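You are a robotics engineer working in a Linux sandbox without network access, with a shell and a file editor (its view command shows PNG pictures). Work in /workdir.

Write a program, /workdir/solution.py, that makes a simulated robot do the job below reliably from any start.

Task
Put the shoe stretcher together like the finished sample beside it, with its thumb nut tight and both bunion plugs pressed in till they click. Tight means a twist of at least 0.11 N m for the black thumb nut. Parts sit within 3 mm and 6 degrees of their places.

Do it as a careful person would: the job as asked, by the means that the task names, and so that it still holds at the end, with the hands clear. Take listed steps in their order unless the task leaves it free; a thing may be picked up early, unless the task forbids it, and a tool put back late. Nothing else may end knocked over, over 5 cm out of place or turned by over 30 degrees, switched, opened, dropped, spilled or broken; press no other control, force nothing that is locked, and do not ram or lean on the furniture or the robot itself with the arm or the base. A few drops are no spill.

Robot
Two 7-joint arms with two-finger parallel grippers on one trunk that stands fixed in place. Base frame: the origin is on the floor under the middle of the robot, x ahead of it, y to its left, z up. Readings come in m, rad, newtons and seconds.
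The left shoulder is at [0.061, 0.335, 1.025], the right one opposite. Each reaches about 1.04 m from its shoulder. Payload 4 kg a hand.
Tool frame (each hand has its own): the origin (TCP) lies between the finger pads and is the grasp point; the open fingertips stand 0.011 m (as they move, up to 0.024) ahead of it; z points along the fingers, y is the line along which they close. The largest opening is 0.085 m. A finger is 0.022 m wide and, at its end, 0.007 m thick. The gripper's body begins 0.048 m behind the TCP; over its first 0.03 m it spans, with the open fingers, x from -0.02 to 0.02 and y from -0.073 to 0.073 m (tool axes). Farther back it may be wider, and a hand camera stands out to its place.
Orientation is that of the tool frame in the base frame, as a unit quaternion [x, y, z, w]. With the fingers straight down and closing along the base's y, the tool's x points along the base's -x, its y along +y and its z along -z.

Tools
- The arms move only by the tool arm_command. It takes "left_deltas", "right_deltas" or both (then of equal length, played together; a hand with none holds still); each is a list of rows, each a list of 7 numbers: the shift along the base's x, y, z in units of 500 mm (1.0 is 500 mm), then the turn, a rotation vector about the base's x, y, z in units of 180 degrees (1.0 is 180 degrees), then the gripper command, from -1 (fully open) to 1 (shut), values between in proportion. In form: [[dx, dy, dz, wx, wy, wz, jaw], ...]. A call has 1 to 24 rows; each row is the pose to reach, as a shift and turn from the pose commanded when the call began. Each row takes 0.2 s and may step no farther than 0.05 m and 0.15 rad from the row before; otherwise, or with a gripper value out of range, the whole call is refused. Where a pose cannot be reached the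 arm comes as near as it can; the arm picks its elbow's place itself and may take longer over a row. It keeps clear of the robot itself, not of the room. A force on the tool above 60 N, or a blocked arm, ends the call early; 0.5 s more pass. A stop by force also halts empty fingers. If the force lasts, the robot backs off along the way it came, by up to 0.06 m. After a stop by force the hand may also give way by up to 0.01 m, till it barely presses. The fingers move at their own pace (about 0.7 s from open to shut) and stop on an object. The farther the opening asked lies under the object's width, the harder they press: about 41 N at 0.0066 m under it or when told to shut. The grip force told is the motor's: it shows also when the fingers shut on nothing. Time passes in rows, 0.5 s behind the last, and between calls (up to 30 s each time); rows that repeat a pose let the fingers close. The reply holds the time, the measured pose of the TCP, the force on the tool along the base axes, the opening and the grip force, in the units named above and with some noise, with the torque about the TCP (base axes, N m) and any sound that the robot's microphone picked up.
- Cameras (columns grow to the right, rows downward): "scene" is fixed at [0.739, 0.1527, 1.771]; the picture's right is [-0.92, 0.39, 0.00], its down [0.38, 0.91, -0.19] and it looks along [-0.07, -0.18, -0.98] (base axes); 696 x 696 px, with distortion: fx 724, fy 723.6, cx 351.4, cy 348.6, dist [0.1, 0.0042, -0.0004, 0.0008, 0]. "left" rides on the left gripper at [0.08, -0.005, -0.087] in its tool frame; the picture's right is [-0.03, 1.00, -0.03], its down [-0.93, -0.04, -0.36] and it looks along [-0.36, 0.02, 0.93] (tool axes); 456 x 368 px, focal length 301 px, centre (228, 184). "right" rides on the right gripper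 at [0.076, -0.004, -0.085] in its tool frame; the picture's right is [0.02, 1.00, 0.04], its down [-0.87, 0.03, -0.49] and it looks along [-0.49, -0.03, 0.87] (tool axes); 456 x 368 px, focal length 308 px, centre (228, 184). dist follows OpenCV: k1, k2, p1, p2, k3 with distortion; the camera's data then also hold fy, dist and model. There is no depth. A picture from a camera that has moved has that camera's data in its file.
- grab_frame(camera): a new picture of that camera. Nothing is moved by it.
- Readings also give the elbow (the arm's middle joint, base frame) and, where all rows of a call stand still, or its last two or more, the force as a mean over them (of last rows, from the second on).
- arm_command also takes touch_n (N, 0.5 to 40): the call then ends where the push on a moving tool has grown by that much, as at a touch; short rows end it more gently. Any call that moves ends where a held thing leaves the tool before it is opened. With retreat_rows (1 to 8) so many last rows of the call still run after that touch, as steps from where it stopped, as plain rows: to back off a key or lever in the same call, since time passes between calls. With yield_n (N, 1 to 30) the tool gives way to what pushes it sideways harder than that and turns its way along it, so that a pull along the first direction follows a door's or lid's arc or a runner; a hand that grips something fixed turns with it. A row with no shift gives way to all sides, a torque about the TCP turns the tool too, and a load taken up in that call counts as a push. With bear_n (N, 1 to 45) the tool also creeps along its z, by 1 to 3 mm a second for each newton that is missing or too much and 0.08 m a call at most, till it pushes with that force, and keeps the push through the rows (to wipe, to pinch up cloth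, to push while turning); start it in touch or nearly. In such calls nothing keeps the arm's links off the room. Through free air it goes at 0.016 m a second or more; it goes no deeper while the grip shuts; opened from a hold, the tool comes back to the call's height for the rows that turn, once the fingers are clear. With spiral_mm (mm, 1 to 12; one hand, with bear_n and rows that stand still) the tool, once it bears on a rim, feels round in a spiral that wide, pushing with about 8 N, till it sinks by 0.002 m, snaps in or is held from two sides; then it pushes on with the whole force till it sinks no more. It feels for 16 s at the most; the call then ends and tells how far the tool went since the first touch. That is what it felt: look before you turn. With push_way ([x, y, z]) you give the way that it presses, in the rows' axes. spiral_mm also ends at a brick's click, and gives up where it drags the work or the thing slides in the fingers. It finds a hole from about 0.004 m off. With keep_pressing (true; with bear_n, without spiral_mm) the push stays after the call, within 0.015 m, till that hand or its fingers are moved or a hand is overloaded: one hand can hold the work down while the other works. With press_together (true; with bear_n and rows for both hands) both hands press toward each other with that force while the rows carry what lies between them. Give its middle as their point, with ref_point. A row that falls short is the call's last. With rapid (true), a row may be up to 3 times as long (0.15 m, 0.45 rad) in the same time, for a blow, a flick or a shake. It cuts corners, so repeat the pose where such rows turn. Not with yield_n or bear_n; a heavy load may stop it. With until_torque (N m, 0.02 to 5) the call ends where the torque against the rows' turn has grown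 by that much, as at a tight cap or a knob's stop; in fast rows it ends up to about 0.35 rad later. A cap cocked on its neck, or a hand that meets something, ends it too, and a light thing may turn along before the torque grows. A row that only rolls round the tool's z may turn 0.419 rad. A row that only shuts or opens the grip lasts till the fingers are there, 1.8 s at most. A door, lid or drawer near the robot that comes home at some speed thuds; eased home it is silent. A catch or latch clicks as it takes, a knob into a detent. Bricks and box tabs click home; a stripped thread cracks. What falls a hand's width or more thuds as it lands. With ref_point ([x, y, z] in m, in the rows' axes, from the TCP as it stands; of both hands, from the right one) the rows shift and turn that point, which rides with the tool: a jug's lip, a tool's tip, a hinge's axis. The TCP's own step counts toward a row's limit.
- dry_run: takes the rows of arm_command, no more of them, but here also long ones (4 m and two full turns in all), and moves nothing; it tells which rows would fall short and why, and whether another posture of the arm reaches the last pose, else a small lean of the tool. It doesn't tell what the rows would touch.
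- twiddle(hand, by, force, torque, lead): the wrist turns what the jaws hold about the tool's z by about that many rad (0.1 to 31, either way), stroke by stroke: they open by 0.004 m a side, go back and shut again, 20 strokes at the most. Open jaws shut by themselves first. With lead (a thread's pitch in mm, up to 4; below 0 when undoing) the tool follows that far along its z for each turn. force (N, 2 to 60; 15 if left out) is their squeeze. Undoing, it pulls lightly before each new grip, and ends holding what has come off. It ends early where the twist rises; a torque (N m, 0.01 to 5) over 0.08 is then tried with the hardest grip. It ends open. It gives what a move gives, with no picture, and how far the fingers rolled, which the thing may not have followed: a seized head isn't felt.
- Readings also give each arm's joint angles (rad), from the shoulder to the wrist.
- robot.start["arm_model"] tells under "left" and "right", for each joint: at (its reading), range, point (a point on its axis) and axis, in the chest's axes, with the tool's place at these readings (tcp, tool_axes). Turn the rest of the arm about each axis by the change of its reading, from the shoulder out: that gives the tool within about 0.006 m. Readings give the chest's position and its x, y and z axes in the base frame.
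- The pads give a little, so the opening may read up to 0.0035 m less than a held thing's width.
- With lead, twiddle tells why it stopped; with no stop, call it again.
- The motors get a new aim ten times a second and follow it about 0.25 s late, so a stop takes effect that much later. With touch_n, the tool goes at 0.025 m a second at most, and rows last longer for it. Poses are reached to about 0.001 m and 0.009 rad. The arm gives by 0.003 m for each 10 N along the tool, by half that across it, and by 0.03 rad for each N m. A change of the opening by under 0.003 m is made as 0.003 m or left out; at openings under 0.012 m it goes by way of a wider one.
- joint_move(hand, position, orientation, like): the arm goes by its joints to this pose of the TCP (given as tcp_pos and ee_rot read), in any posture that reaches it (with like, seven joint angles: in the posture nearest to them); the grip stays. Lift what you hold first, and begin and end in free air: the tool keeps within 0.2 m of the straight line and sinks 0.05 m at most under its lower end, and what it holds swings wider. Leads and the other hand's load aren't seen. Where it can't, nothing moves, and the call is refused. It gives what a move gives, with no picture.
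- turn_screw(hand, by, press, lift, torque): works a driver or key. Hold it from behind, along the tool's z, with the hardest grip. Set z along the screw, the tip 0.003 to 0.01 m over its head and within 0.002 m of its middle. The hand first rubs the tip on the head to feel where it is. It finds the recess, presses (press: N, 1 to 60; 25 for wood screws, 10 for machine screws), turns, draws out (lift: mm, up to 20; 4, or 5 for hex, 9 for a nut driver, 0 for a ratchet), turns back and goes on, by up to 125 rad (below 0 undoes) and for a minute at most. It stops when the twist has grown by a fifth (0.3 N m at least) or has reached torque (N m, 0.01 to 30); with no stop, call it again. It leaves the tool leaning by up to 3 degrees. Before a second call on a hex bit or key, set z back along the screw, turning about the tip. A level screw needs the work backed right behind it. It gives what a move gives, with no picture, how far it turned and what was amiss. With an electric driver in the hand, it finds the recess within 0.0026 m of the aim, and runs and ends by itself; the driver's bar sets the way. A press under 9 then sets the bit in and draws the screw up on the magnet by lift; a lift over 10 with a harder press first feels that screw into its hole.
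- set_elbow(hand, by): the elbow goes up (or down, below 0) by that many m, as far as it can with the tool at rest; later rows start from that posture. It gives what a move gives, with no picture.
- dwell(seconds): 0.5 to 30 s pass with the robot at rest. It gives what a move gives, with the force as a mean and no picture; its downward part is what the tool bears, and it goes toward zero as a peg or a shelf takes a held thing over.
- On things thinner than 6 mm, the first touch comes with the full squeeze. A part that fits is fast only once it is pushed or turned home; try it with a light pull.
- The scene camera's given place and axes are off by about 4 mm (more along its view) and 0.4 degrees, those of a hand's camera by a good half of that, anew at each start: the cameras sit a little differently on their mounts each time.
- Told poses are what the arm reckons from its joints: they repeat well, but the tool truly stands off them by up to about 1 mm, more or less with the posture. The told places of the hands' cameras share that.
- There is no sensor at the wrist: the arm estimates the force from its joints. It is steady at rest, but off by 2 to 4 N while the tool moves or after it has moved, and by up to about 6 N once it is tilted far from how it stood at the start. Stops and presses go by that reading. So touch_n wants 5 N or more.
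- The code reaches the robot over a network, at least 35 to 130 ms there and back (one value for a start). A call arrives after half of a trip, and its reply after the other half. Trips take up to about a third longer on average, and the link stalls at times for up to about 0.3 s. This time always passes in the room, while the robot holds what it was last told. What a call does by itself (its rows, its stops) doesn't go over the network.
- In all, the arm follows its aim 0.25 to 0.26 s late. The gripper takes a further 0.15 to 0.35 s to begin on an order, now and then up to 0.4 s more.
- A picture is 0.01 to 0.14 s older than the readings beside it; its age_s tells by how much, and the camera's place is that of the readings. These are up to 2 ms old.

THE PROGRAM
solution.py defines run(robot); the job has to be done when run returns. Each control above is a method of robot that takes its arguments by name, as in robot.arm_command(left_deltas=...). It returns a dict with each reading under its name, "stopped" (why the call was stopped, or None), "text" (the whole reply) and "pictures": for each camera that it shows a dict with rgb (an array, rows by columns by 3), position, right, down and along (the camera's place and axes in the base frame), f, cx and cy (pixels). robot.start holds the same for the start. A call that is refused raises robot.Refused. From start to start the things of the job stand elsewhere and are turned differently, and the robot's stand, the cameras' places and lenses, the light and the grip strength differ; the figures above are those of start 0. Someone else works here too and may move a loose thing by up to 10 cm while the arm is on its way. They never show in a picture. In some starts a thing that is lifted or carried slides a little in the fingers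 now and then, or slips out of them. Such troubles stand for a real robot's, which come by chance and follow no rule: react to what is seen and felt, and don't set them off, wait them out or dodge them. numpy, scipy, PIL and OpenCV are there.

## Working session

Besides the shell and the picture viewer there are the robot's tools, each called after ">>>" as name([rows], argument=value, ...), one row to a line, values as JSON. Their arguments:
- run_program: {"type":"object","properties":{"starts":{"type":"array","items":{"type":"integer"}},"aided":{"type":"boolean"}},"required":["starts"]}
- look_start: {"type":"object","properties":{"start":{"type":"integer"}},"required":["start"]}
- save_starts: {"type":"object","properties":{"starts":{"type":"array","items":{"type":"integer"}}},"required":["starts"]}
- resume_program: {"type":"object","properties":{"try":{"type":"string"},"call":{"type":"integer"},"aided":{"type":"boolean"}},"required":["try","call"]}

Start 0 reads:
clock: 0.0
left_tcp_pos: [0.4434, 0.1216, 1.0889]
left_ee_rot: [0.001, 1.0, 0.0, 0.0]
left_ft_force: [0.0, 0.0, 0.0]
left_ft_torque: [0.0, 0.0, 0.0]
left_gripper_width: 0.0853
left_finger_force: 0.0
left_joint angles: [0.148, 0.34, -0.508, 1.353, 0.162, 1.491, 2.498]
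left_elbow: [0.197, 0.316, 1.422]
right_tcp_pos: [0.4838, -0.2472, 0.9975]
right_ee_rot: [0.002, 1.0, 0.0, -0.001]
right_ft_force: [0.0, 0.0, 0.0]
right_ft_torque: [0.0, 0.0, 0.0]
right_gripper_width: 0.0853
right_finger_force: 0.1
right_joint angles: [-0.387, 0.475, -0.867, 1.585, 0.374, 1.26, 2.595]
right_elbow: [0.2309, -0.408, 1.4009]
chest position: [-0.0001, -0.0002, 1.0248]
chest axes: [[1.0, -0.0001, 0.0], [0.0001, 1.0, 0.0], [0.0, 0.0, 1.0]]
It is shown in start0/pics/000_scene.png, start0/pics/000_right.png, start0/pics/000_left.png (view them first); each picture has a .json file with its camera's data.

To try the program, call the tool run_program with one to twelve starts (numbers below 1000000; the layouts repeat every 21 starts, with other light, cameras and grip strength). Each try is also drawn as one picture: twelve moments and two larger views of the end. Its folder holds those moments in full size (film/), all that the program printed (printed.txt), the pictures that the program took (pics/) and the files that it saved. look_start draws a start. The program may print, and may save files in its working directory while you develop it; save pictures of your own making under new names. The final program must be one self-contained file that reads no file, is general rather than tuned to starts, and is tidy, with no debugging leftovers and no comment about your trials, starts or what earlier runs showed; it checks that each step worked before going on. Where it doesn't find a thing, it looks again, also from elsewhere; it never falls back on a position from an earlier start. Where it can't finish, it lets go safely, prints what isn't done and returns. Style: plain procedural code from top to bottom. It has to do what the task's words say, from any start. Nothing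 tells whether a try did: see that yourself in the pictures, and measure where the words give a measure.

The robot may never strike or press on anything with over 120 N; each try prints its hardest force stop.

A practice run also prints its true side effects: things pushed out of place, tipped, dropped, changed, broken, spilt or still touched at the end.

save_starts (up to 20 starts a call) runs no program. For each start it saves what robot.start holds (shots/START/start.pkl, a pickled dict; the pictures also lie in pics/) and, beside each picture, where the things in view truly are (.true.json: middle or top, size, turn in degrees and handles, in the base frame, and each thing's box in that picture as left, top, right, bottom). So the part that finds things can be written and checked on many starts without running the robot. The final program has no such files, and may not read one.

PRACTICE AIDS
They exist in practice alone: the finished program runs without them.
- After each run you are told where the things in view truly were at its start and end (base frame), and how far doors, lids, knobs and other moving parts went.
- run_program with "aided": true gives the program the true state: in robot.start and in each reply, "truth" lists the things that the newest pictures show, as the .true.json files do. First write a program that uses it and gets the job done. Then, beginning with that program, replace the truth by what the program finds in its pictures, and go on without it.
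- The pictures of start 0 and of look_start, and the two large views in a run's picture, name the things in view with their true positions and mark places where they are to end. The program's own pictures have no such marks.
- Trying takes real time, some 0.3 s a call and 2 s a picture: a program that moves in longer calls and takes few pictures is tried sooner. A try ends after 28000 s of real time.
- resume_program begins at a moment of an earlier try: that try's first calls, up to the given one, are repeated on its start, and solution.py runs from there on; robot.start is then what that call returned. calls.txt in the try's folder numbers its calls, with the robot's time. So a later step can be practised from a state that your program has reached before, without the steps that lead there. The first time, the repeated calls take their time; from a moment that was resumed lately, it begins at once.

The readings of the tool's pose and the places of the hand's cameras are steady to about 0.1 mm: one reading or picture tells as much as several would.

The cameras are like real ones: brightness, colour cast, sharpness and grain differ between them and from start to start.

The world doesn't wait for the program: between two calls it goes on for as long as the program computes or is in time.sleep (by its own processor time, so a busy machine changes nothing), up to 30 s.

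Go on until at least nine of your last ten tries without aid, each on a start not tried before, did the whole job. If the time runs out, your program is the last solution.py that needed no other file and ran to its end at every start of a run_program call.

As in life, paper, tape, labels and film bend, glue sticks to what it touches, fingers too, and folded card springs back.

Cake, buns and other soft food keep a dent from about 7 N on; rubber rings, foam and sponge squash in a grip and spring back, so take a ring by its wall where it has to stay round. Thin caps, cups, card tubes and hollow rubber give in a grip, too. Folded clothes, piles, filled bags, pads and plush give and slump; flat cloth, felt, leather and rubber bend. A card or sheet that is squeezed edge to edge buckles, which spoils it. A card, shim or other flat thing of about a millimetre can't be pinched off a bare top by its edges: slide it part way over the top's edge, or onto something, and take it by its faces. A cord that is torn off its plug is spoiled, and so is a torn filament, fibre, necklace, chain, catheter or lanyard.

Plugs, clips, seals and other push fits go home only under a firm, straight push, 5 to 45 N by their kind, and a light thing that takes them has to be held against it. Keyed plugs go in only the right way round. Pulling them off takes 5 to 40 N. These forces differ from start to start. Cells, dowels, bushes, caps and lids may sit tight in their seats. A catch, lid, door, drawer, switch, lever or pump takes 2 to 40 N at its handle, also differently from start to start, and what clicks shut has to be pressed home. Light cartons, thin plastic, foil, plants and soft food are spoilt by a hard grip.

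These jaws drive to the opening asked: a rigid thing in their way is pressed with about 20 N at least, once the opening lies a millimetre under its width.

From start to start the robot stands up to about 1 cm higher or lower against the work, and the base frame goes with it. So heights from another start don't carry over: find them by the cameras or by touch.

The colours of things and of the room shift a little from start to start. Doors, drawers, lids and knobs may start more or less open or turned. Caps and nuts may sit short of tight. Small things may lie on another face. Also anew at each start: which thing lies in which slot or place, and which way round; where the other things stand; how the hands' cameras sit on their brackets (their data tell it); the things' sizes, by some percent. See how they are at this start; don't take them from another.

```bash
cd /workdir; ls -laR . | head -50; cat start0/pics/*.json; nproc; free -g; python3 -c "import cv2, scipy, numpy; print(cv2.__version__, scipy.__version__, numpy.__version__)"
```

```text
.:
total 16
drwxr-xr-x  4 agent agent 4096 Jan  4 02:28 .
drwxr-xr-x 22 root  root  4096 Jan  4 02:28 ..
drwxr-xr-x  2 agent agent 4096 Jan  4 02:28 pics
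drwxr-xr-x  3 agent agent 4096 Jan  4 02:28 start0

./pics:
total 8
drwxr-xr-x 2 agent agent 4096 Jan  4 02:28 .
drwxr-xr-x 4 agent agent 4096 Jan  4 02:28 ..

./start0:
total 12
drwxr-xr-x 3 agent agent 4096 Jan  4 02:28 .
drwxr-xr-x 4 agent agent 4096 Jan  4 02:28 ..
drwxr-xr-x 2 agent agent 4096 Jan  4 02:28 pics

./start0/pics:
total 1196
drwxr-xr-x 2 agent agent   4096 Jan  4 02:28 .
drwxr-xr-x 3 agent agent   4096 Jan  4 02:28 ..
-rw-r--r-- 1 agent agent    198 Jan  1  1970 000_left.json
-rw-r--r-- 1 agent agent 229441 Jan  1  1970 000_left.png
-rw-r--r-- 1 agent agent    199 Jan  1  1970 000_right.json
-rw-r--r-- 1 agent agent 258231 Jan  1  1970 000_right.png
-rw-r--r-- 1 agent agent    271 Jan  1  1970 000_scene.json
-rw-r--r-- 1 agent agent 705025 Jan  1  1970 000_scene.png
{"position": [0.3626, 0.1163, 1.1764], "right": [0.0336, 0.9989, 0.0328], "down": [0.9323, -0.0431, 0.3589], "along": [0.3601, 0.0185, -0.9327], "f": 301.2, "cx": 228.0, "cy": 184.0, "age_s": 0.032}{"position": [0.4082, -0.2506, 1.0824], "right": [-0.0123, 0.9992, -0.0392], "down": [0.8695, 0.0301, 0.493], "along": [0.4938, -0.028, -0.8691], "f": 307.6, "cx": 228.0, "cy": 184.0, "age_s": 0.035}{"position": [0.739, 0.1527, 1.771], "right": [-0.9222, 0.3867, 0.0], "down": [0.3796, 0.9053, -0.1904], "along": [-0.0736, -0.1756, -0.9817], "f": 724.0, "cx": 351.4, "cy": 348.6, "fy": 723.6, "dist": [0.1, 0.0042, -0.0004, 0.0008, 0], "model": "radial", "age_s": 0.038}2
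               total        used        free      shared  buff/cache   available
Mem:               3           0           3           0           0           3
Swap:              0           0           0
4.12.0 1.16.1 2.3.5
```

View /workdir/start0/pics/000_scene.png

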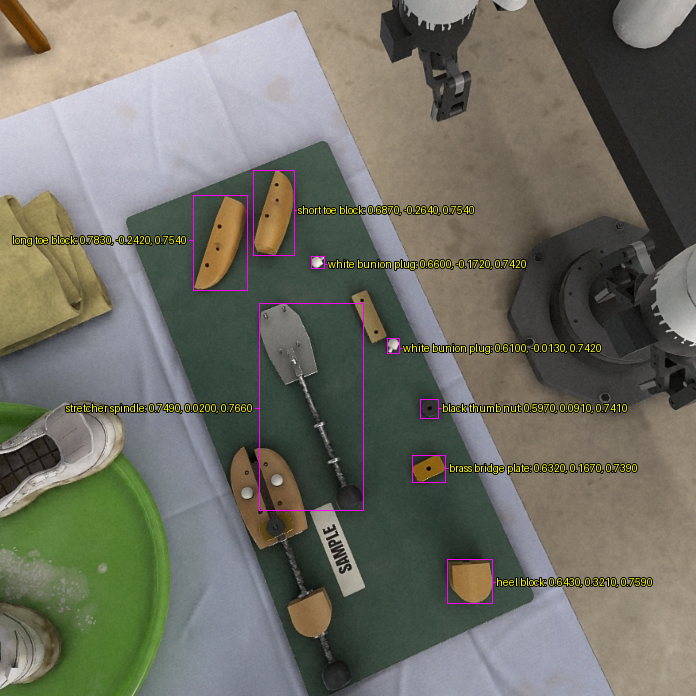

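View /workdir/start0/pics/000_right.png

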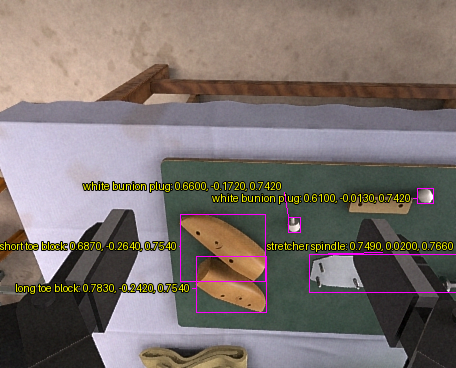

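View /workdir/start0/pics/000_left.png

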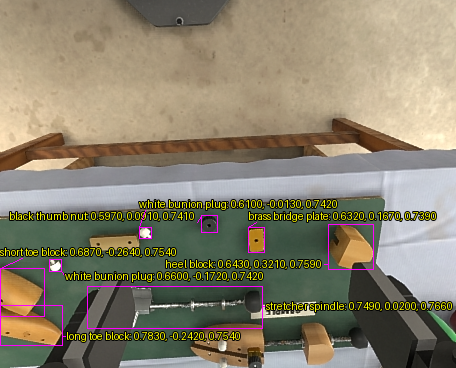

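>>> save_starts(starts=[0,1,2,3,4,5,6,7,8,9,10,11,12,13,14,15,16,17,18,19])

```text
shots/0: start.pkl, pics/000_scene.true.json, pics/000_right.true.json, pics/000_left.true.json
shots/1: start.pkl, pics/000_scene.true.json, pics/000_right.true.json, pics/000_left.true.json
shots/2: start.pkl, pics/000_scene.true.json, pics/000_right.true.json, pics/000_left.true.json
shots/3: start.pkl, pics/000_scene.true.json, pics/000_right.true.json, pics/000_left.true.json
shots/4: start.pkl, pics/000_scene.true.json, pics/000_right.true.json, pics/000_left.true.json
shots/5: start.pkl, pics/000_scene.true.json, pics/000_right.true.json, pics/000_left.true.json
shots/6: start.pkl, pics/000_scene.true.json, pics/000_right.true.json, pics/000_left.true.json
shots/7: start.pkl, pics/000_scene.true.json, pics/000_right.true.json, pics/000_left.true.json
shots/8: start.pkl, pics/000_scene.true.json, pics/000_right.true.json, pics/000_left.true.json
shots/9: start.pkl, pics/000_scene.true.json, pics/000_right.true.json, pics/000_left.true.json
shots/10: start.pkl, pics/000_scene.true.json, pics/000_right.true.json, pics/000_left.true.json
shots/11: start.pkl, pics/000_scene.true.json, pics/000_right.true.json, pics/000_left.true.json
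shots/12: start.pkl, pics/000_scene.true.json, pics/000_right.true.json, pics/000_left.true.json
shots/13: start.pkl, pics/000_scene.true.json, pics/000_right.true.json, pics/000_left.true.json
shots/14: start.pkl, pics/000_scene.true.json, pics/000_right.true.json, pics/000_left.true.json
shots/15: start.pkl, pics/000_scene.true.json, pics/000_right.true.json, pics/000_left.true.json
shots/16: start.pkl, pics/000_scene.true.json, pics/000_right.true.json, pics/000_left.true.json
shots/17: start.pkl, pics/000_scene.true.json, pics/000_right.true.json, pics/000_left.true.json
shots/18: start.pkl, pics/000_scene.true.json, pics/000_right.true.json, pics/000_left.true.json
shots/19: start.pkl, pics/000_scene.true.json, pics/000_right.true.json, pics/000_left.true.json
```

```bash
cd /workdir; ls -R shots | head -40; cat shots/0/pics/*scene*.true.json
```

```text
shots:
0
1
10
11
12
13
14
15
16
17
18
19
2
3
4
5
6
7
8
9

shots/0:
pics
start.pkl

shots/0/pics:
000_left.json
000_left.png
000_left.true.json
000_right.json
000_right.png
000_right.true.json
000_scene.json
000_scene.png
000_scene.true.json

shots/1:
pics
start.pkl
{"time_s": 0.0, "things": [{"name": "stretcher spindle", "centre": [0.749, 0.02, 0.766], "size": [0.308, 0.065, 0.063], "yaw": -90.0, "tilt": 0, "foot_top_z": [0.734, 0.797], "box": [259, 303, 363, 510]}, {"name": "long toe block", "centre": [0.783, -0.242, 0.754], "size": [0.136, 0.036, 0.039], "yaw": 47.0, "tilt": 0, "foot_top_z": [0.734, 0.774], "box": [193, 195, 247, 290]}, {"name": "short toe block", "centre": [0.687, -0.264, 0.754], "size": [0.127, 0.036, 0.039], "yaw": -124.0, "tilt": 0, "foot_top_z": [0.734, 0.774], "box": [253, 170, 294, 255]}, {"name": "brass bridge plate", "centre": [0.632, 0.167, 0.739], "size": [0.024, 0.043, 0.008], "yaw":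 93.0, "tilt": 0, "foot_top_z": [0.734, 0.743], "box": [412, 455, 445, 482]}, {"name": "heel block", "centre": [0.643, 0.321, 0.759], "size": [0.047, 0.05, 0.049], "yaw": -108.0, "tilt": 0, "foot_top_z": [0.734, 0.783], "box": [447, 559, 492, 603]}, {"name": "black thumb nut", "centre": [0.597, 0.091, 0.741], "size": [0.024, 0.024, 0.013], "yaw": -158.0, "tilt": 0, "foot_top_z": [0.734, 0.747], "box": [420, 399, 438, 418]}, {"name": "white bunion plug", "centre": [0.61, -0.013, 0.742], "size": [0.015, 0.015, 0.021], "yaw": -176.0, "tilt": 90, "foot_top_z": [0.734, 0.749], "box": [387, 338, 399, 353]}, {"name": "white bunion plug", "centre": [0.66, -0.172, 0.742], "size": [0.015, 0.015, 0.021], "yaw": -24.0, "tilt": 90, "foot_top_z": [0.734, 0.749], "box": [311, 256, 324, 268]}]}
```

```bash
cd /workdir; python3 -c "
import json,pickle
for s in range(20):
    d=json.load(open(f'shots/{s}/pics/000_scene.true.json'))
    st=pickle.load(open(f'shots/{s}/start.pkl','rb'))
    print(s, st['left_tcp_pos'], st['right_tcp_pos'], st['pictures']['scene']['position'], st['pictures']['scene']['rgb'].shape, st['pictures']['left']['rgb'].shape, st['pictures']['left']['f'], st['pictures']['right']['f'])
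    for t in d['things']:
        print('   ',t['name'].ljust(20),t['centre'],t['size'],t['yaw'],t['tilt'],t['foot_top_z'], {k:v for k,v in t.items() if k not in ('name','centre','size','yaw','tilt','foot_top_z','box')})
"; python3 -c "
import pickle
st=pickle.load(open('/workdir/shots/0/start.pkl','rb'))
for k,v in st.items():
    if k!='pictures': print(k,v)
for k,v in st['pictures'].items(): print(k,{a:b for a,b in v.items() if a!='rgb'})
"
```

```text
0 [0.4434, 0.1216, 1.0889] [0.4838, -0.2472, 0.9975] [0.739  0.1527 1.771 ] (696, 696, 3) (368, 456, 3) 301.2 307.6
    stretcher spindle    [0.749, 0.02, 0.766] [0.308, 0.065, 0.063] -90.0 0 [0.734, 0.797] {}
    long toe block       [0.783, -0.242, 0.754] [0.136, 0.036, 0.039] 47.0 0 [0.734, 0.774] {}
    short toe block      [0.687, -0.264, 0.754] [0.127, 0.036, 0.039] -124.0 0 [0.734, 0.774] {}
    brass bridge plate   [0.632, 0.167, 0.739] [0.024, 0.043, 0.008] 93.0 0 [0.734, 0.743] {}
    heel block           [0.643, 0.321, 0.759] [0.047, 0.05, 0.049] -108.0 0 [0.734, 0.783] {}
    black thumb nut      [0.597, 0.091, 0.741] [0.024, 0.024, 0.013] -158.0 0 [0.734, 0.747] {}
    white bunion plug    [0.61, -0.013, 0.742] [0.015, 0.015, 0.021] -176.0 90 [0.734, 0.749] {}
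    white bunion plug    [0.66, -0.172, 0.742] [0.015, 0.015, 0.021] -24.0 90 [0.734, 0.749] {}
1 [0.5197, 0.1584, 1.0016] [0.4899, -0.2364, 1.0554] [0.576  0.1191 1.7512] (696, 696, 3) (368, 456, 3) 349.5 339.0
    stretcher spindle    [0.746, -0.082, 0.758] [0.311, 0.066, 0.063] -105.0 0 [0.726, 0.789] {}
    long toe block       [0.762, -0.333, 0.746] [0.138, 0.037, 0.04] 61.0 0 [0.726, 0.766] {}
    short toe block      [0.663, -0.312, 0.746] [0.128, 0.037, 0.04] -82.0 0 [0.726, 0.766] {}
    brass bridge plate   [0.643, 0.095, 0.731] [0.025, 0.043, 0.008] 176.0 0 [0.726, 0.735] {}
    heel block           [0.695, 0.202, 0.751] [0.047, 0.051, 0.049] 44.0 0 [0.726, 0.775] {}
    black thumb nut      [0.709, 0.054, 0.733] [0.025, 0.025, 0.013] -84.0 0 [0.726, 0.74] {}
    white bunion plug    [0.652, -0.069, 0.734] [0.015, 0.015, 0.021] 151.0 90 [0.726, 0.741] {}
    white bunion plug    [0.657, -0.189, 0.734] [0.015, 0.015, 0.021] -132.0 90 [0.726, 0.741] {}
    stretcher work board [0.752, -0.061, 0.725] [0.735, 0.33, 0.021] -95.0 0 [0.715, 0.736] {}
    finished sample stretcher [0.887, 0.119, 0.759] [0.336, 0.085, 0.065] -95.0 0 [0.726, 0.792] {}
2 [0.5274, 0.1315, 1.0161] [0.5334, -0.3304, 0.9873] [ 0.9068 -0.1932  1.7301] (696, 696, 3) (368, 456, 3) 323.5 345.3
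    stretcher spindle    [0.725, -0.059, 0.76] [0.32, 0.068, 0.065] -97.0 0 [0.728, 0.793] {}
    long toe block       [0.774, -0.348, 0.748] [0.141, 0.038, 0.041] 160.0 0 [0.728, 0.768] {}
    short toe block      [0.626, -0.294, 0.748] [0.132, 0.038, 0.041] 105.0 0 [0.728, 0.768] {}
    brass bridge plate   [0.632, 0.119, 0.732] [0.025, 0.045, 0.009] 173.0 0 [0.728, 0.736] {}
    heel block           [0.764, 0.195, 0.753] [0.048, 0.052, 0.05] -134.0 0 [0.728, 0.778] {}
    black thumb nut      [0.595, 0.086, 0.734] [0.025, 0.025, 0.014] -2.0 0 [0.728, 0.741] {}
    white bunion plug    [0.575, -0.064, 0.735] [0.016, 0.016, 0.021] -106.0 90 [0.728, 0.743] {}
    white bunion plug    [0.585, -0.121, 0.735] [0.016, 0.016, 0.021] 62.0 90 [0.728, 0.743] {}
    stretcher work board [0.739, -0.041, 0.727] [0.756, 0.339, 0.021] -96.0 0 [0.716, 0.737] {}
    finished sample stretcher [0.881, 0.141, 0.761] [0.345, 0.087, 0.067] -96.0 0 [0.728, 0.795] {}
3 [0.4658, 0.2806, 1.0833] [0.4554, -0.0591, 1.013] [ 0.7362 -0.2049  1.7001] (696, 696, 3) (368, 456, 3) 349.5 311.1
    stretcher spindle    [0.738, 0.176, 0.763] [0.322, 0.068, 0.065] -87.0 0 [0.73, 0.795] {}
    long toe block       [0.701, -0.09, 0.751] [0.142, 0.038, 0.041] 116.0 0 [0.73, 0.771] {}
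    short toe block      [0.848, -0.096, 0.751] [0.133, 0.038, 0.041] -19.0 0 [0.73, 0.771] {}
    brass bridge plate   [0.635, 0.291, 0.734] [0.025, 0.045, 0.009] -170.0 0 [0.73, 0.739] {}
    heel block           [0.58, 0.166, 0.755] [0.049, 0.053, 0.051] 82.0 0 [0.73, 0.781] {}
    black thumb nut      [0.596, 0.321, 0.737] [0.025, 0.025, 0.014] -65.0 0 [0.73, 0.744] {}
    white bunion plug    [0.671, 0.153, 0.738] [0.016, 0.016, 0.021] 115.0 90 [0.73, 0.746] {}
    white bunion plug    [0.601, 0.093, 0.738] [0.016, 0.016, 0.021] -119.0 90 [0.73, 0.746] {}
4 [0.4616, 0.2869, 1.0757] [0.4356, -0.147, 1.0788] [0.5054 0.1852 1.7548] (696, 696, 3) (368, 456, 3) 342.5 315.6
    stretcher spindle    [0.678, -0.087, 0.757] [0.318, 0.067, 0.065] -87.0 0 [0.725, 0.79] {}
    long toe block       [0.767, -0.145, 0.745] [0.141, 0.037, 0.04] -86.0 0 [0.725, 0.766] {}
    short toe block      [0.886, -0.146, 0.745] [0.131, 0.038, 0.04] 52.0 0 [0.725, 0.766] {}
    brass bridge plate   [0.66, 0.272, 0.729] [0.025, 0.044, 0.009] -26.0 0 [0.725, 0.734] {}
    heel block           [0.685, 0.35, 0.75] [0.048, 0.052, 0.05] 117.0 0 [0.725, 0.775] {}
    black thumb nut      [0.614, 0.236, 0.72] [0.025, 0.025, 0.013] 45.0 0 [0.713, 0.727] {}
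    white bunion plug    [0.627, 0.114, 0.724] [0.015, 0.015, 0.021] 175.0 180 [0.713, 0.735] {}
    white bunion plug    [0.728, 0.075, 0.733] [0.015, 0.015, 0.021] -44.0 90 [0.725, 0.74] {}
5 [0.4496, 0.0952, 1.0336] [0.5246, -0.3571, 1.0484] [0.5916 0.2023 1.7265] (696, 696, 3) (368, 456, 3) 329.6 296.6
    stretcher spindle    [0.723, -0.017, 0.753] [0.313, 0.066, 0.063] -95.0 0 [0.721, 0.785] {}
    long toe block       [0.767, -0.287, 0.741] [0.138, 0.037, 0.04] 76.0 0 [0.721, 0.761] {}
    short toe block      [0.657, -0.277, 0.741] [0.129, 0.037, 0.04] -75.0 0 [0.721, 0.761] {}
    brass bridge plate   [0.606, 0.139, 0.726] [0.025, 0.044, 0.009] -7.0 0 [0.721, 0.73] {}
    heel block           [0.69, 0.201, 0.746] [0.047, 0.051, 0.049] 144.0 0 [0.721, 0.771] {}
    black thumb nut      [0.54, -0.023, 0.723] [0.025, 0.025, 0.013] -165.0 40 [0.708, 0.737] {}
    white bunion plug    [0.601, -0.04, 0.734] [0.015, 0.015, 0.021] 51.0 0 [0.723, 0.744] {}
    white bunion plug    [0.565, -0.179, 0.729] [0.015, 0.015, 0.021] 171.0 90 [0.721, 0.737] {}
    stretcher work board [0.716, 0.014, 0.72] [0.739, 0.332, 0.021] -91.0 0 [0.71, 0.731] {}
6 [0.5339, 0.1018, 0.9942] [0.4834, -0.2503, 1.01] [ 0.4522 -0.2617  1.717 ] (696, 696, 3) (368, 456, 3) 303.9 290.6
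    stretcher spindle    [0.75, -0.1, 0.754] [0.306, 0.065, 0.062] -73.0 0 [0.723, 0.785] {}
    long toe block       [0.788, -0.344, 0.742] [0.135, 0.036, 0.039] 75.0 0 [0.723, 0.762] {}
    short toe block      [0.696, -0.31, 0.742] [0.126, 0.036, 0.039] -96.0 0 [0.723, 0.762] {}
    brass bridge plate   [0.625, 0.088, 0.727] [0.024, 0.043, 0.008] -170.0 0 [0.723, 0.731] {}
    heel block           [0.548, 0.046, 0.736] [0.046, 0.05, 0.048] 164.0 0 [0.711, 0.76] {}
    black thumb nut      [0.621, 0.025, 0.729] [0.024, 0.024, 0.013] -2.0 0 [0.723, 0.736] {}
    white bunion plug    [0.588, -0.058, 0.73] [0.015, 0.015, 0.02] 44.0 90 [0.723, 0.737] {}
    white bunion plug    [0.604, -0.113, 0.73] [0.015, 0.015, 0.02] 19.0 90 [0.723, 0.737] {}
    stretcher work board [0.74, -0.052, 0.722] [0.723, 0.325, 0.02] -90.0 0 [0.711, 0.732] {}
    finished sample stretcher [0.858, 0.134, 0.755] [0.33, 0.083, 0.064] -90.0 0 [0.723, 0.787] {}
7 [0.4475, 0.1047, 1.0607] [0.5353, -0.4143, 1.0262] [0.6067 0.0323 1.7362] (696, 696, 3) (368, 456, 3) 344.8 296.5
    stretcher spindle    [0.697, -0.071, 0.754] [0.31, 0.066, 0.063] -100.0 0 [0.723, 0.786] {}
    long toe block       [0.596, -0.347, 0.742] [0.137, 0.037, 0.04] 91.0 0 [0.723, 0.762] {}
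    short toe block      [0.707, -0.338, 0.742] [0.128, 0.037, 0.04] -107.0 0 [0.723, 0.762] {}
    brass bridge plate   [0.587, 0.072, 0.727] [0.024, 0.043, 0.008] 173.0 0 [0.723, 0.731] {}
    heel block           [0.595, 0.165, 0.747] [0.047, 0.051, 0.049] 100.0 0 [0.723, 0.772] {}
    black thumb nut      [0.536, 0.042, 0.729] [0.024, 0.024, 0.013] -32.0 0 [0.723, 0.736] {}
    white bunion plug    [0.571, -0.075, 0.73] [0.015, 0.015, 0.021] -60.0 90 [0.723, 0.738] {}
    white bunion plug    [0.496, -0.199, 0.719] [0.015, 0.015, 0.021] 106.0 90 [0.71, 0.728] {}
8 [0.4777, 0.2594, 1.0363] [0.4474, -0.1066, 1.0388] [ 0.5282 -0.184   1.7606] (696, 696, 3) (368, 456, 3) 307.8 344.2
    stretcher spindle    [0.686, 0.087, 0.768] [0.318, 0.067, 0.065] -69.0 0 [0.736, 0.8] {}
    long toe block       [0.637, -0.16, 0.756] [0.141, 0.037, 0.04] 33.0 0 [0.736, 0.776] {}
    short toe block      [0.755, -0.165, 0.756] [0.131, 0.038, 0.04] -166.0 0 [0.736, 0.776] {}
    brass bridge plate   [0.551, 0.247, 0.74] [0.025, 0.044, 0.009] -21.0 0 [0.736, 0.745] {}
    heel block           [0.68, 0.433, 0.761] [0.048, 0.052, 0.05] -138.0 0 [0.736, 0.786] {}
    black thumb nut      [0.532, 0.172, 0.743] [0.025, 0.025, 0.013] -61.0 0 [0.736, 0.749] {}
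    white bunion plug    [0.548, 0.029, 0.744] [0.015, 0.015, 0.021] -36.0 90 [0.736, 0.751] {}
    white bunion plug    [0.534, -0.036, 0.744] [0.015, 0.015, 0.021] 12.0 90 [0.736, 0.751] {}
    stretcher work board [0.686, 0.127, 0.735] [0.751, 0.337, 0.021] -88.0 0 [0.724, 0.746] {}
    finished sample stretcher [0.801, 0.326, 0.769] [0.343, 0.087, 0.067] -88.0 0 [0.736, 0.803] {}
9 [0.5297, 0.1218, 0.9893] [0.4535, -0.2995, 1.0535] [ 0.8948 -0.1424  1.7353] (696, 696, 3) (368, 456, 3) 348.7 357.8
    stretcher spindle    [0.731, -0.046, 0.761] [0.324, 0.069, 0.066] -97.0 0 [0.728, 0.793] {}
    long toe block       [0.752, -0.35, 0.748] [0.144, 0.038, 0.041] 42.0 0 [0.728, 0.769] {}
    short toe block      [0.624, -0.3, 0.748] [0.134, 0.038, 0.041] -69.0 0 [0.728, 0.769] {}
    brass bridge plate   [0.62, 0.111, 0.732] [0.026, 0.045, 0.009] 12.0 0 [0.728, 0.736] {}
    heel block           [0.688, 0.219, 0.753] [0.049, 0.053, 0.051] -180.0 0 [0.728, 0.779] {}
    black thumb nut      [0.635, -0.073, 0.734] [0.026, 0.026, 0.014] -48.0 0 [0.728, 0.741] {}
    white bunion plug    [0.532, -0.074, 0.724] [0.016, 0.016, 0.022] 78.0 90 [0.714, 0.733] {}
    white bunion plug    [0.546, -0.183, 0.735] [0.016, 0.016, 0.022] 41.0 90 [0.728, 0.743] {}
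    stretcher work board [0.721, -0.043, 0.727] [0.767, 0.344, 0.022] -93.0 0 [0.716, 0.737] {}
    finished sample stretcher [0.856, 0.148, 0.762] [0.35, 0.088, 0.068] -93.0 0 [0.728, 0.796] {}
10 [0.5141, 0.1759, 1.0144] [0.505, -0.2976, 1.0404] [ 0.5249 -0.2159  1.7321] (696, 696, 3) (368, 456, 3) 310.3 328.1
    stretcher spindle    [0.699, 0.021, 0.754] [0.314, 0.067, 0.064] -85.0 0 [0.723, 0.786] {}
    long toe block       [0.654, -0.254, 0.742] [0.139, 0.037, 0.04] -165.0 0 [0.723, 0.762] {}
    short toe block      [0.777, -0.234, 0.742] [0.129, 0.037, 0.04] -63.0 0 [0.723, 0.762] {}
    brass bridge plate   [0.563, 0.169, 0.727] [0.025, 0.044, 0.009] 177.0 0 [0.723, 0.731] {}
    heel block           [0.525, 0.111, 0.747] [0.048, 0.051, 0.049] 122.0 0 [0.723, 0.772] {}
    black thumb nut      [0.542, -0.032, 0.729] [0.025, 0.025, 0.013] 46.0 0 [0.723, 0.736] {}
    white bunion plug    [0.609, -0.02, 0.73] [0.015, 0.015, 0.021] 35.0 90 [0.723, 0.738] {}
    white bunion plug    [0.508, -0.071, 0.719] [0.015, 0.015, 0.021] 17.0 90 [0.708, 0.729] {}
    stretcher work board [0.687, 0.022, 0.722] [0.742, 0.333, 0.021] -86.0 0 [0.711, 0.732] {}
    finished sample stretcher [0.795, 0.221, 0.756] [0.339, 0.085, 0.066] -86.0 0 [0.723, 0.789] {}
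11 [0.4325, 0.1554, 1.0544] [0.4384, -0.3213, 1.0866] [ 0.7428 -0.3452  1.7429] (696, 696, 3) (368, 456, 3) 317.6 331.7
    stretcher spindle    [0.713, -0.03, 0.769] [0.326, 0.069, 0.066] -78.0 0 [0.736, 0.802] {}
    long toe block       [0.742, -0.344, 0.757] [0.144, 0.038, 0.042] -155.0 0 [0.736, 0.777] {}
    short toe block      [0.608, -0.314, 0.757] [0.135, 0.039, 0.042] 105.0 0 [0.736, 0.777] {}
    brass bridge plate   [0.604, 0.127, 0.74] [0.026, 0.045, 0.009] -161.0 0 [0.736, 0.745] {}
    heel block           [0.719, 0.192, 0.762] [0.049, 0.053, 0.051] 166.0 0 [0.736, 0.787] {}
    black thumb nut      [0.541, -0.008, 0.743] [0.026, 0.026, 0.014] 149.0 0 [0.736, 0.75] {}
    white bunion plug    [0.617, -0.065, 0.744] [0.016, 0.016, 0.022] 135.0 90 [0.736, 0.752] {}
    white bunion plug    [0.533, -0.216, 0.744] [0.016, 0.016, 0.022] -28.0 90 [0.736, 0.752] {}
12 [0.5208, 0.1564, 1.0015] [0.4743, -0.2665, 1.0502] [ 0.6532 -0.1799  1.7572] (696, 696, 3) (368, 456, 3) 326.0 321.5
    stretcher spindle    [0.668, -0.046, 0.76] [0.315, 0.067, 0.064] -93.0 0 [0.728, 0.791] {}
    long toe block       [0.581, -0.292, 0.748] [0.139, 0.037, 0.04] -104.0 0 [0.728, 0.768] {}
    short toe block      [0.696, -0.297, 0.748] [0.13, 0.037, 0.04] 85.0 0 [0.728, 0.768] {}
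    brass bridge plate   [0.537, 0.145, 0.732] [0.025, 0.044, 0.009] -30.0 0 [0.728, 0.736] {}
    heel block           [0.629, 0.269, 0.752] [0.048, 0.051, 0.05] -27.0 0 [0.728, 0.777] {}
    black thumb nut      [0.593, 0.015, 0.734] [0.025, 0.025, 0.013] -89.0 0 [0.728, 0.741] {}
    white bunion plug    [0.473, -0.056, 0.724] [0.015, 0.015, 0.021] 55.0 90 [0.715, 0.733] {}
    white bunion plug    [0.488, -0.17, 0.735] [0.015, 0.015, 0.021] -169.0 90 [0.728, 0.743] {}
    stretcher work board [0.66, -0.003, 0.727] [0.743, 0.334, 0.021] -94.0 0 [0.716, 0.737] {}
    finished sample stretcher [0.793, 0.181, 0.761] [0.339, 0.086, 0.066] -94.0 0 [0.728, 0.794] {}
13 [0.4955, 0.2224, 0.9841] [0.5192, -0.1591, 0.9812] [0.677  0.0654 1.8   ] (696, 696, 3) (368, 456, 3) 319.2 317.7
    stretcher spindle    [0.684, 0.067, 0.764] [0.309, 0.065, 0.063] -98.0 0 [0.733, 0.795] {}
    long toe block       [0.652, -0.172, 0.752] [0.137, 0.036, 0.039] 91.0 0 [0.733, 0.772] {}
    short toe block      [0.751, -0.179, 0.752] [0.127, 0.036, 0.039] 45.0 0 [0.733, 0.772] {}
    brass bridge plate   [0.57, 0.198, 0.737] [0.024, 0.043, 0.008] 179.0 0 [0.733, 0.741] {}
    heel block           [0.586, 0.401, 0.757] [0.047, 0.051, 0.049] 94.0 0 [0.733, 0.781] {}
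    black thumb nut      [0.529, 0.113, 0.739] [0.024, 0.024, 0.013] -75.0 0 [0.733, 0.746] {}
    white bunion plug    [0.6, 0.044, 0.74] [0.015, 0.015, 0.021] -79.0 90 [0.733, 0.748] {}
    white bunion plug    [0.552, -0.019, 0.74] [0.015, 0.015, 0.021] 139.0 90 [0.733, 0.748] {}
    stretcher work board [0.693, 0.083, 0.732] [0.73, 0.327, 0.021] -86.0 0 [0.722, 0.742] {}
    finished sample stretcher [0.798, 0.28, 0.765] [0.333, 0.084, 0.065] -86.0 0 [0.733, 0.798] {}
14 [0.4371, 0.1424, 1.0631] [0.4778, -0.26, 1.0068] [0.481  0.1315 1.7354] (696, 696, 3) (368, 456, 3) 322.3 318.8
    stretcher spindle    [0.678, 0.003, 0.756] [0.317, 0.067, 0.064] -92.0 0 [0.724, 0.788] {}
    long toe block       [0.76, -0.278, 0.744] [0.14, 0.037, 0.04] -53.0 0 [0.724, 0.764] {}
    short toe block      [0.648, -0.242, 0.744] [0.131, 0.037, 0.04] 134.0 0 [0.724, 0.764] {}
    brass bridge plate   [0.552, 0.156, 0.728] [0.025, 0.044, 0.009] 168.0 0 [0.724, 0.732] {}
    heel block           [0.594, 0.046, 0.749] [0.048, 0.052, 0.05] -16.0 0 [0.724, 0.774] {}
    black thumb nut      [0.518, -0.001, 0.73] [0.025, 0.025, 0.013] 4.0 0 [0.724, 0.737] {}
    white bunion plug    [0.547, -0.076, 0.731] [0.015, 0.015, 0.021] 90.0 90 [0.724, 0.739] {}
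    white bunion plug    [0.552, -0.113, 0.731] [0.015, 0.015, 0.021] -96.0 90 [0.724, 0.739] {}
    stretcher work board [0.684, 0.021, 0.723] [0.749, 0.336, 0.021] -86.0 0 [0.712, 0.733] {}
15 [0.4445, 0.1176, 1.0454] [0.4156, -0.1973, 1.079] [ 0.7552 -0.2231  1.7389] (696, 696, 3) (368, 456, 3) 295.1 357.4
    stretcher spindle    [0.672, 0.044, 0.772] [0.309, 0.066, 0.063] -96.0 0 [0.741, 0.804] {}
    long toe block       [0.684, -0.265, 0.761] [0.137, 0.036, 0.039] 148.0 0 [0.741, 0.78] {}
    short toe block      [0.569, -0.243, 0.761] [0.128, 0.037, 0.039] 45.0 0 [0.741, 0.78] {}
    brass bridge plate   [0.586, 0.136, 0.745] [0.024, 0.043, 0.008] -36.0 0 [0.741, 0.749] {}
    heel block           [0.672, 0.295, 0.765] [0.047, 0.051, 0.049] 164.0 0 [0.741, 0.79] {}
    black thumb nut      [0.516, 0.027, 0.748] [0.024, 0.024, 0.013] 94.0 0 [0.741, 0.754] {}
    white bunion plug    [0.522, -0.132, 0.749] [0.015, 0.015, 0.021] 72.0 90 [0.741, 0.756] {}
    white bunion plug    [0.635, -0.162, 0.749] [0.015, 0.015, 0.021] -73.0 90 [0.741, 0.756] {}
    stretcher work board [0.67, 0.014, 0.74] [0.731, 0.328, 0.021] -94.0 0 [0.73, 0.75] {}
16 [0.4721, 0.2699, 1.0376] [0.5302, -0.1195, 1.003] [0.8322 0.1494 1.7044] (696, 696, 3) (368, 456, 3) 335.4 331.3
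    stretcher spindle    [0.689, 0.086, 0.762] [0.306, 0.065, 0.062] -75.0 0 [0.731, 0.793] {}
    long toe block       [0.651, -0.169, 0.751] [0.136, 0.036, 0.039] -13.0 0 [0.731, 0.77] {}
    short toe block      [0.772, -0.161, 0.751] [0.126, 0.036, 0.039] 71.0 0 [0.731, 0.77] {}
    brass bridge plate   [0.558, 0.209, 0.735] [0.024, 0.043, 0.008] -155.0 0 [0.731, 0.739] {}
    heel block           [0.619, 0.294, 0.755] [0.046, 0.05, 0.048] 11.0 0 [0.731, 0.779] {}
    black thumb nut      [0.515, 0.165, 0.738] [0.024, 0.024, 0.013] -144.0 0 [0.731, 0.744] {}
    white bunion plug    [0.499, 0.064, 0.727] [0.015, 0.015, 0.02] 30.0 90 [0.719, 0.736] {}
    white bunion plug    [0.611, -0.033, 0.739] [0.015, 0.015, 0.02] -145.0 90 [0.731, 0.746] {}
    stretcher work board [0.673, 0.113, 0.73] [0.724, 0.325, 0.02] -84.0 0 [0.72, 0.74] {}
    finished sample stretcher [0.771, 0.311, 0.763] [0.33, 0.083, 0.064] -84.0 0 [0.731, 0.796] {}
17 [0.5266, 0.1327, 0.9701] [0.5445, -0.334, 0.9995] [ 0.7805 -0.2339  1.7161] (696, 696, 3) (368, 456, 3) 312.2 354.3
    stretcher spindle    [0.685, -0.043, 0.756] [0.319, 0.068, 0.065] -106.0 0 [0.724, 0.789] {}
    long toe block       [0.593, -0.273, 0.744] [0.141, 0.038, 0.041] 124.0 0 [0.724, 0.765] {}
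    short toe block      [0.732, -0.291, 0.744] [0.131, 0.038, 0.041] -88.0 0 [0.724, 0.765] {}
    brass bridge plate   [0.56, 0.11, 0.728] [0.025, 0.044, 0.009] -24.0 0 [0.724, 0.733] {}
    heel block           [0.64, 0.237, 0.749] [0.048, 0.052, 0.05] -20.0 0 [0.724, 0.774] {}
    black thumb nut      [0.492, 0.112, 0.719] [0.025, 0.025, 0.014] -175.0 0 [0.712, 0.726] {}
    white bunion plug    [0.576, -0.031, 0.732] [0.015, 0.015, 0.021] 66.0 90 [0.724, 0.739] {}
    white bunion plug    [0.511, -0.175, 0.732] [0.015, 0.015, 0.021] -157.0 90 [0.724, 0.739] {}
    stretcher work board [0.672, -0.022, 0.723] [0.753, 0.338, 0.021] -94.0 0 [0.712, 0.734] {}
    finished sample stretcher [0.806, 0.165, 0.758] [0.344, 0.087, 0.067] -94.0 0 [0.724, 0.791] {}
18 [0.5118, 0.1828, 0.9837] [0.5021, -0.3156, 1.0379] [ 0.6994 -0.0163  1.7724] (696, 696, 3) (368, 456, 3) 293.4 359.7
    stretcher spindle    [0.684, -0.015, 0.765] [0.322, 0.068, 0.065] -99.0 0 [0.733, 0.798] {}
    long toe block       [0.618, -0.277, 0.753] [0.142, 0.038, 0.041] 62.0 0 [0.733, 0.774] {}
    short toe block      [0.746, -0.253, 0.753] [0.133, 0.038, 0.041] -24.0 0 [0.733, 0.774] {}
    brass bridge plate   [0.548, 0.14, 0.737] [0.025, 0.045, 0.009] -179.0 0 [0.733, 0.741] {}
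    heel block           [0.59, 0.282, 0.758] [0.049, 0.053, 0.051] -131.0 0 [0.733, 0.783] {}
    black thumb nut      [0.508, 0.007, 0.739] [0.025, 0.025, 0.014] -124.0 0 [0.733, 0.746] {}
    white bunion plug    [0.615, -0.111, 0.74] [0.016, 0.016, 0.021] -131.0 90 [0.733, 0.748] {}
    white bunion plug    [0.521, -0.191, 0.74] [0.016, 0.016, 0.021] 56.0 90 [0.733, 0.748] {}
    stretcher work board [0.675, 0.012, 0.732] [0.761, 0.341, 0.021] -86.0 0 [0.721, 0.742] {}
    finished sample stretcher [0.785, 0.217, 0.766] [0.347, 0.088, 0.068] -86.0 0 [0.733, 0.8] {}
19 [0.3749, 0.0257, 1.0032] [0.4897, -0.3917, 1.0001] [ 0.595  -0.0883  1.7658] (696, 696, 3) (368, 456, 3) 330.7 284.1
    stretcher spindle    [0.666, -0.103, 0.769] [0.309, 0.066, 0.063] -89.0 0 [0.738, 0.801] {}
    long toe block       [0.674, -0.364, 0.757] [0.137, 0.036, 0.039] 160.0 0 [0.738, 0.777] {}
    short toe block      [0.551, -0.366, 0.757] [0.127, 0.036, 0.039] 101.0 0 [0.738, 0.777] {}
    brass bridge plate   [0.558, 0.038, 0.742] [0.024, 0.043, 0.008] -174.0 0 [0.738, 0.746] {}
    heel block           [0.607, 0.156, 0.762] [0.047, 0.051, 0.049] -177.0 0 [0.738, 0.787] {}
    black thumb nut      [0.526, -0.077, 0.744] [0.024, 0.024, 0.013] 1.0 0 [0.738, 0.751] {}
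    white bunion plug    [0.468, -0.112, 0.734] [0.015, 0.015, 0.021] 122.0 90 [0.725, 0.743] {}
    white bunion plug    [0.458, -0.211, 0.734] [0.015, 0.015, 0.021] 71.0 90 [0.725, 0.743] {}
    stretcher work board [0.661, -0.092, 0.737] [0.73, 0.328, 0.021] -96.0 0 [0.727, 0.747] {}
stopped None
text clock: 0.0
left_tcp_pos: [0.4434, 0.1216, 1.0889]
left_ee_rot: [0.001, 1.0, 0.0, 0.0]
left_ft_force: [0.0, 0.0, 0.0]
left_ft_torque: [0.0, 0.0, 0.0]
left_gripper_width: 0.0853
left_finger_force: 0.0
left_joint angles: [0.148, 0.34, -0.508, 1.353, 0.162, 1.491, 2.498]
left_elbow: [0.197, 0.316, 1.422]
right_tcp_pos: [0.4838, -0.2472, 0.9975]
right_ee_rot: [0.002, 1.0, 0.0, -0.001]
right_ft_force: [0.0, 0.0, 0.0]
right_ft_torque: [0.0, 0.0, 0.0]
right_gripper_width: 0.0853
right_finger_force: 0.1
right_joint angles: [-0.387, 0.475, -0.867, 1.585, 0.374, 1.26, 2.595]
right_elbow: [0.2309, -0.408, 1.4009]
chest position: [-0.0001, -0.0002, 1.0248]
chest axes: [[1.0, -0.0001, 0.0], [0.0001, 1.0, 0.0], [0.0, 0.0, 1.0]]
clock 0.0
left_tcp_pos [0.4434, 0.1216, 1.0889]
left_ee_rot [0.001, 1.0, 0.0, 0.0]
left_ft_force [0.0, 0.0, 0.0]
left_ft_torque [0.0, 0.0, 0.0]
left_gripper_width 0.0853
left_finger_force 0.0
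left_joint angles [0.148, 0.34, -0.508, 1.353, 0.162, 1.491, 2.498]
left_elbow [0.197, 0.316, 1.422]
right_tcp_pos [0.4838, -0.2472, 0.9975]
right_ee_rot [0.002, 1.0, 0.0, -0.001]
right_ft_force [0.0, 0.0, 0.0]
right_ft_torque [0.0, 0.0, 0.0]
right_gripper_width 0.0853
right_finger_force 0.1
right_joint angles [-0.387, 0.475, -0.867, 1.585, 0.374, 1.26, 2.595]
right_elbow [0.2309, -0.408, 1.4009]
chest position [-0.0001, -0.0002, 1.0248]
chest axes [[1.0, -0.0001, 0.0], [0.0001, 1.0, 0.0], [0.0, 0.0, 1.0]]
arm_model {'left': {'at': [0.14818, 0.34051, -0.50876, 1.35176, 0.16319, 1.49086, 2.49722], 'range': [[-3.05433, 3.05433], [-2.19911, 2.19911], [-3.05433, 3.05433], [0.03491, 2.53073], [-3.05433, 3.05433], [-2.04204, 2.04204], [-3.05433, 3.05433]], 'point': [[0.06, 0.33, -0.1284], [0.0608, 0.3353, 0.0], [0.1312, 0.3313, 0.1983], [0.197, 0.3158, 0.3976], [0.3593, 0.1858, 0.382], [0.4435, 0.1221, 0.3736], [0.4433, 0.1219, 0.2061]], 'axis': [[0.0, 0.0, -1.0], [0.1476, 0.989, 0.0], [0.3303, -0.0493, 0.9426], [0.583, 0.796, -0.1627], [0.7963, -0.5995, -0.0799], [0.6014, 0.7989, -0.0007], [-0.0005, -0.0006, -1.0]], 'slides': [False, False, False, False, False, False, False], 'tcp': [0.4433, 0.1218, 0.0641], 'tool_axes': [[-1.0, 0.001, 0.0005], [0.001, 1.0, -0.0006], [-0.0005, -0.0006, -1.0]]}, 'right': {'at': [-0.38659, 0.47438, -0.86795, 1.58493, 0.3735, 1.25926, 2.59583], 'range': [[-3.05433, 3.05433], [-2.19911, 2.19911], [-3.05433, 3.05433], [0.03491, 2.53073], [-3.05433, 3.05433], [-2.04204, 2.04204], [-3.05433, 3.05433]], 'point': [[0.06, -0.33, -0.1284], [0.058, -0.335, 0.0], [0.1446, -0.3771, 0.1871], [0.2311, -0.4079, 0.3765], [0.3984, -0.2999, 0.3146], [0.4846, -0.2476, 0.282], [0.4841, -0.2473, 0.1145]], 'axis': [[0.0, 0.0, 1.0], [0.3771, 0.9262, 0.0], [-0.4231, 0.1723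, -0.8895], [-0.3849, 0.8546, 0.3486], [-0.8142, -0.4922, 0.3078], [-0.5169, 0.856, 0.0016], [0.002, -0.0007, 1.0]], 'slides': [False, False, False, False, False, False, False], 'tcp': [0.4839, -0.2472, -0.0275], 'tool_axes': [[-1.0, 0.0026, 0.002], [0.0026, 1.0, 0.0006], [-0.002, 0.0007, -1.0]]}}
scene {'position': array([0.739 , 0.1527, 1.771 ]), 'right': array([-0.9222,  0.3867,  0.    ]), 'down': array([ 0.3796,  0.9053, -0.1904]), 'along': array([-0.0736, -0.1756, -0.9817]), 'f': 724.0, 'cx': 351.4, 'cy': 348.6, 'fy': 723.6, 'dist': array([ 0.1   ,  0.0042, -0.0004,  0.0008,  0.    ]), 'model': 'radial', 'age_s': 0.038}
right {'position': array([ 0.4082, -0.2506,  1.0824]), 'right': array([-0.0123,  0.9992, -0.0392]), 'down': array([0.8695, 0.0301, 0.493 ]), 'along': array([ 0.4938, -0.028 , -0.8691]), 'f': 307.6, 'cx': 228.0, 'cy': 184.0, 'age_s': 0.035}
left {'position': array([0.3626, 0.1163, 1.1764]), 'right': array([0.0336, 0.9989, 0.0328]), 'down': array([ 0.9323, -0.0431,  0.3589]), 'along': array([ 0.3601,  0.0185, -0.9327]), 'f': 301.2, 'cx': 228.0, 'cy': 184.0, 'age_s': 0.032}
```

```bash
cd /workdir; mkdir -p v; python3 -c "
import cv2,numpy as np
ims=[cv2.imread(f'shots/{s}/pics/000_scene.png') for s in range(20)]
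print([i.shape for i in ims])
ims=[cv2.resize(i,(696,696)) for i in ims]
for k in range(0,20,6):
    x=ims[k:k+6]
    while len(x)<6: x.append(np.zeros_like(x[0]))
    cv2.imwrite(f'v/m{k}.png',np.vstack([np.hstack(x[:3]),np.hstack(x[3:])]))
i=cv2.imread('shots/0/pics/000_scene.png')
cv2.imwrite('v/z0.png',cv2.resize(i[280:696,200:520],None,fx=3.5,fy=3.5,interpolation=cv2.INTER_CUBIC))
"
```

```text
[(696, 696, 3), (696, 696, 3), (696, 696, 3), (696, 696, 3), (696, 696, 3), (696, 696, 3), (696, 696, 3), (696, 696, 3), (696, 696, 3), (696, 696, 3), (696, 696, 3), (696, 696, 3), (696, 696, 3), (696, 696, 3), (696, 696, 3), (696, 696, 3), (696, 696, 3), (696, 696, 3), (696, 696, 3), (696, 696, 3)]
```

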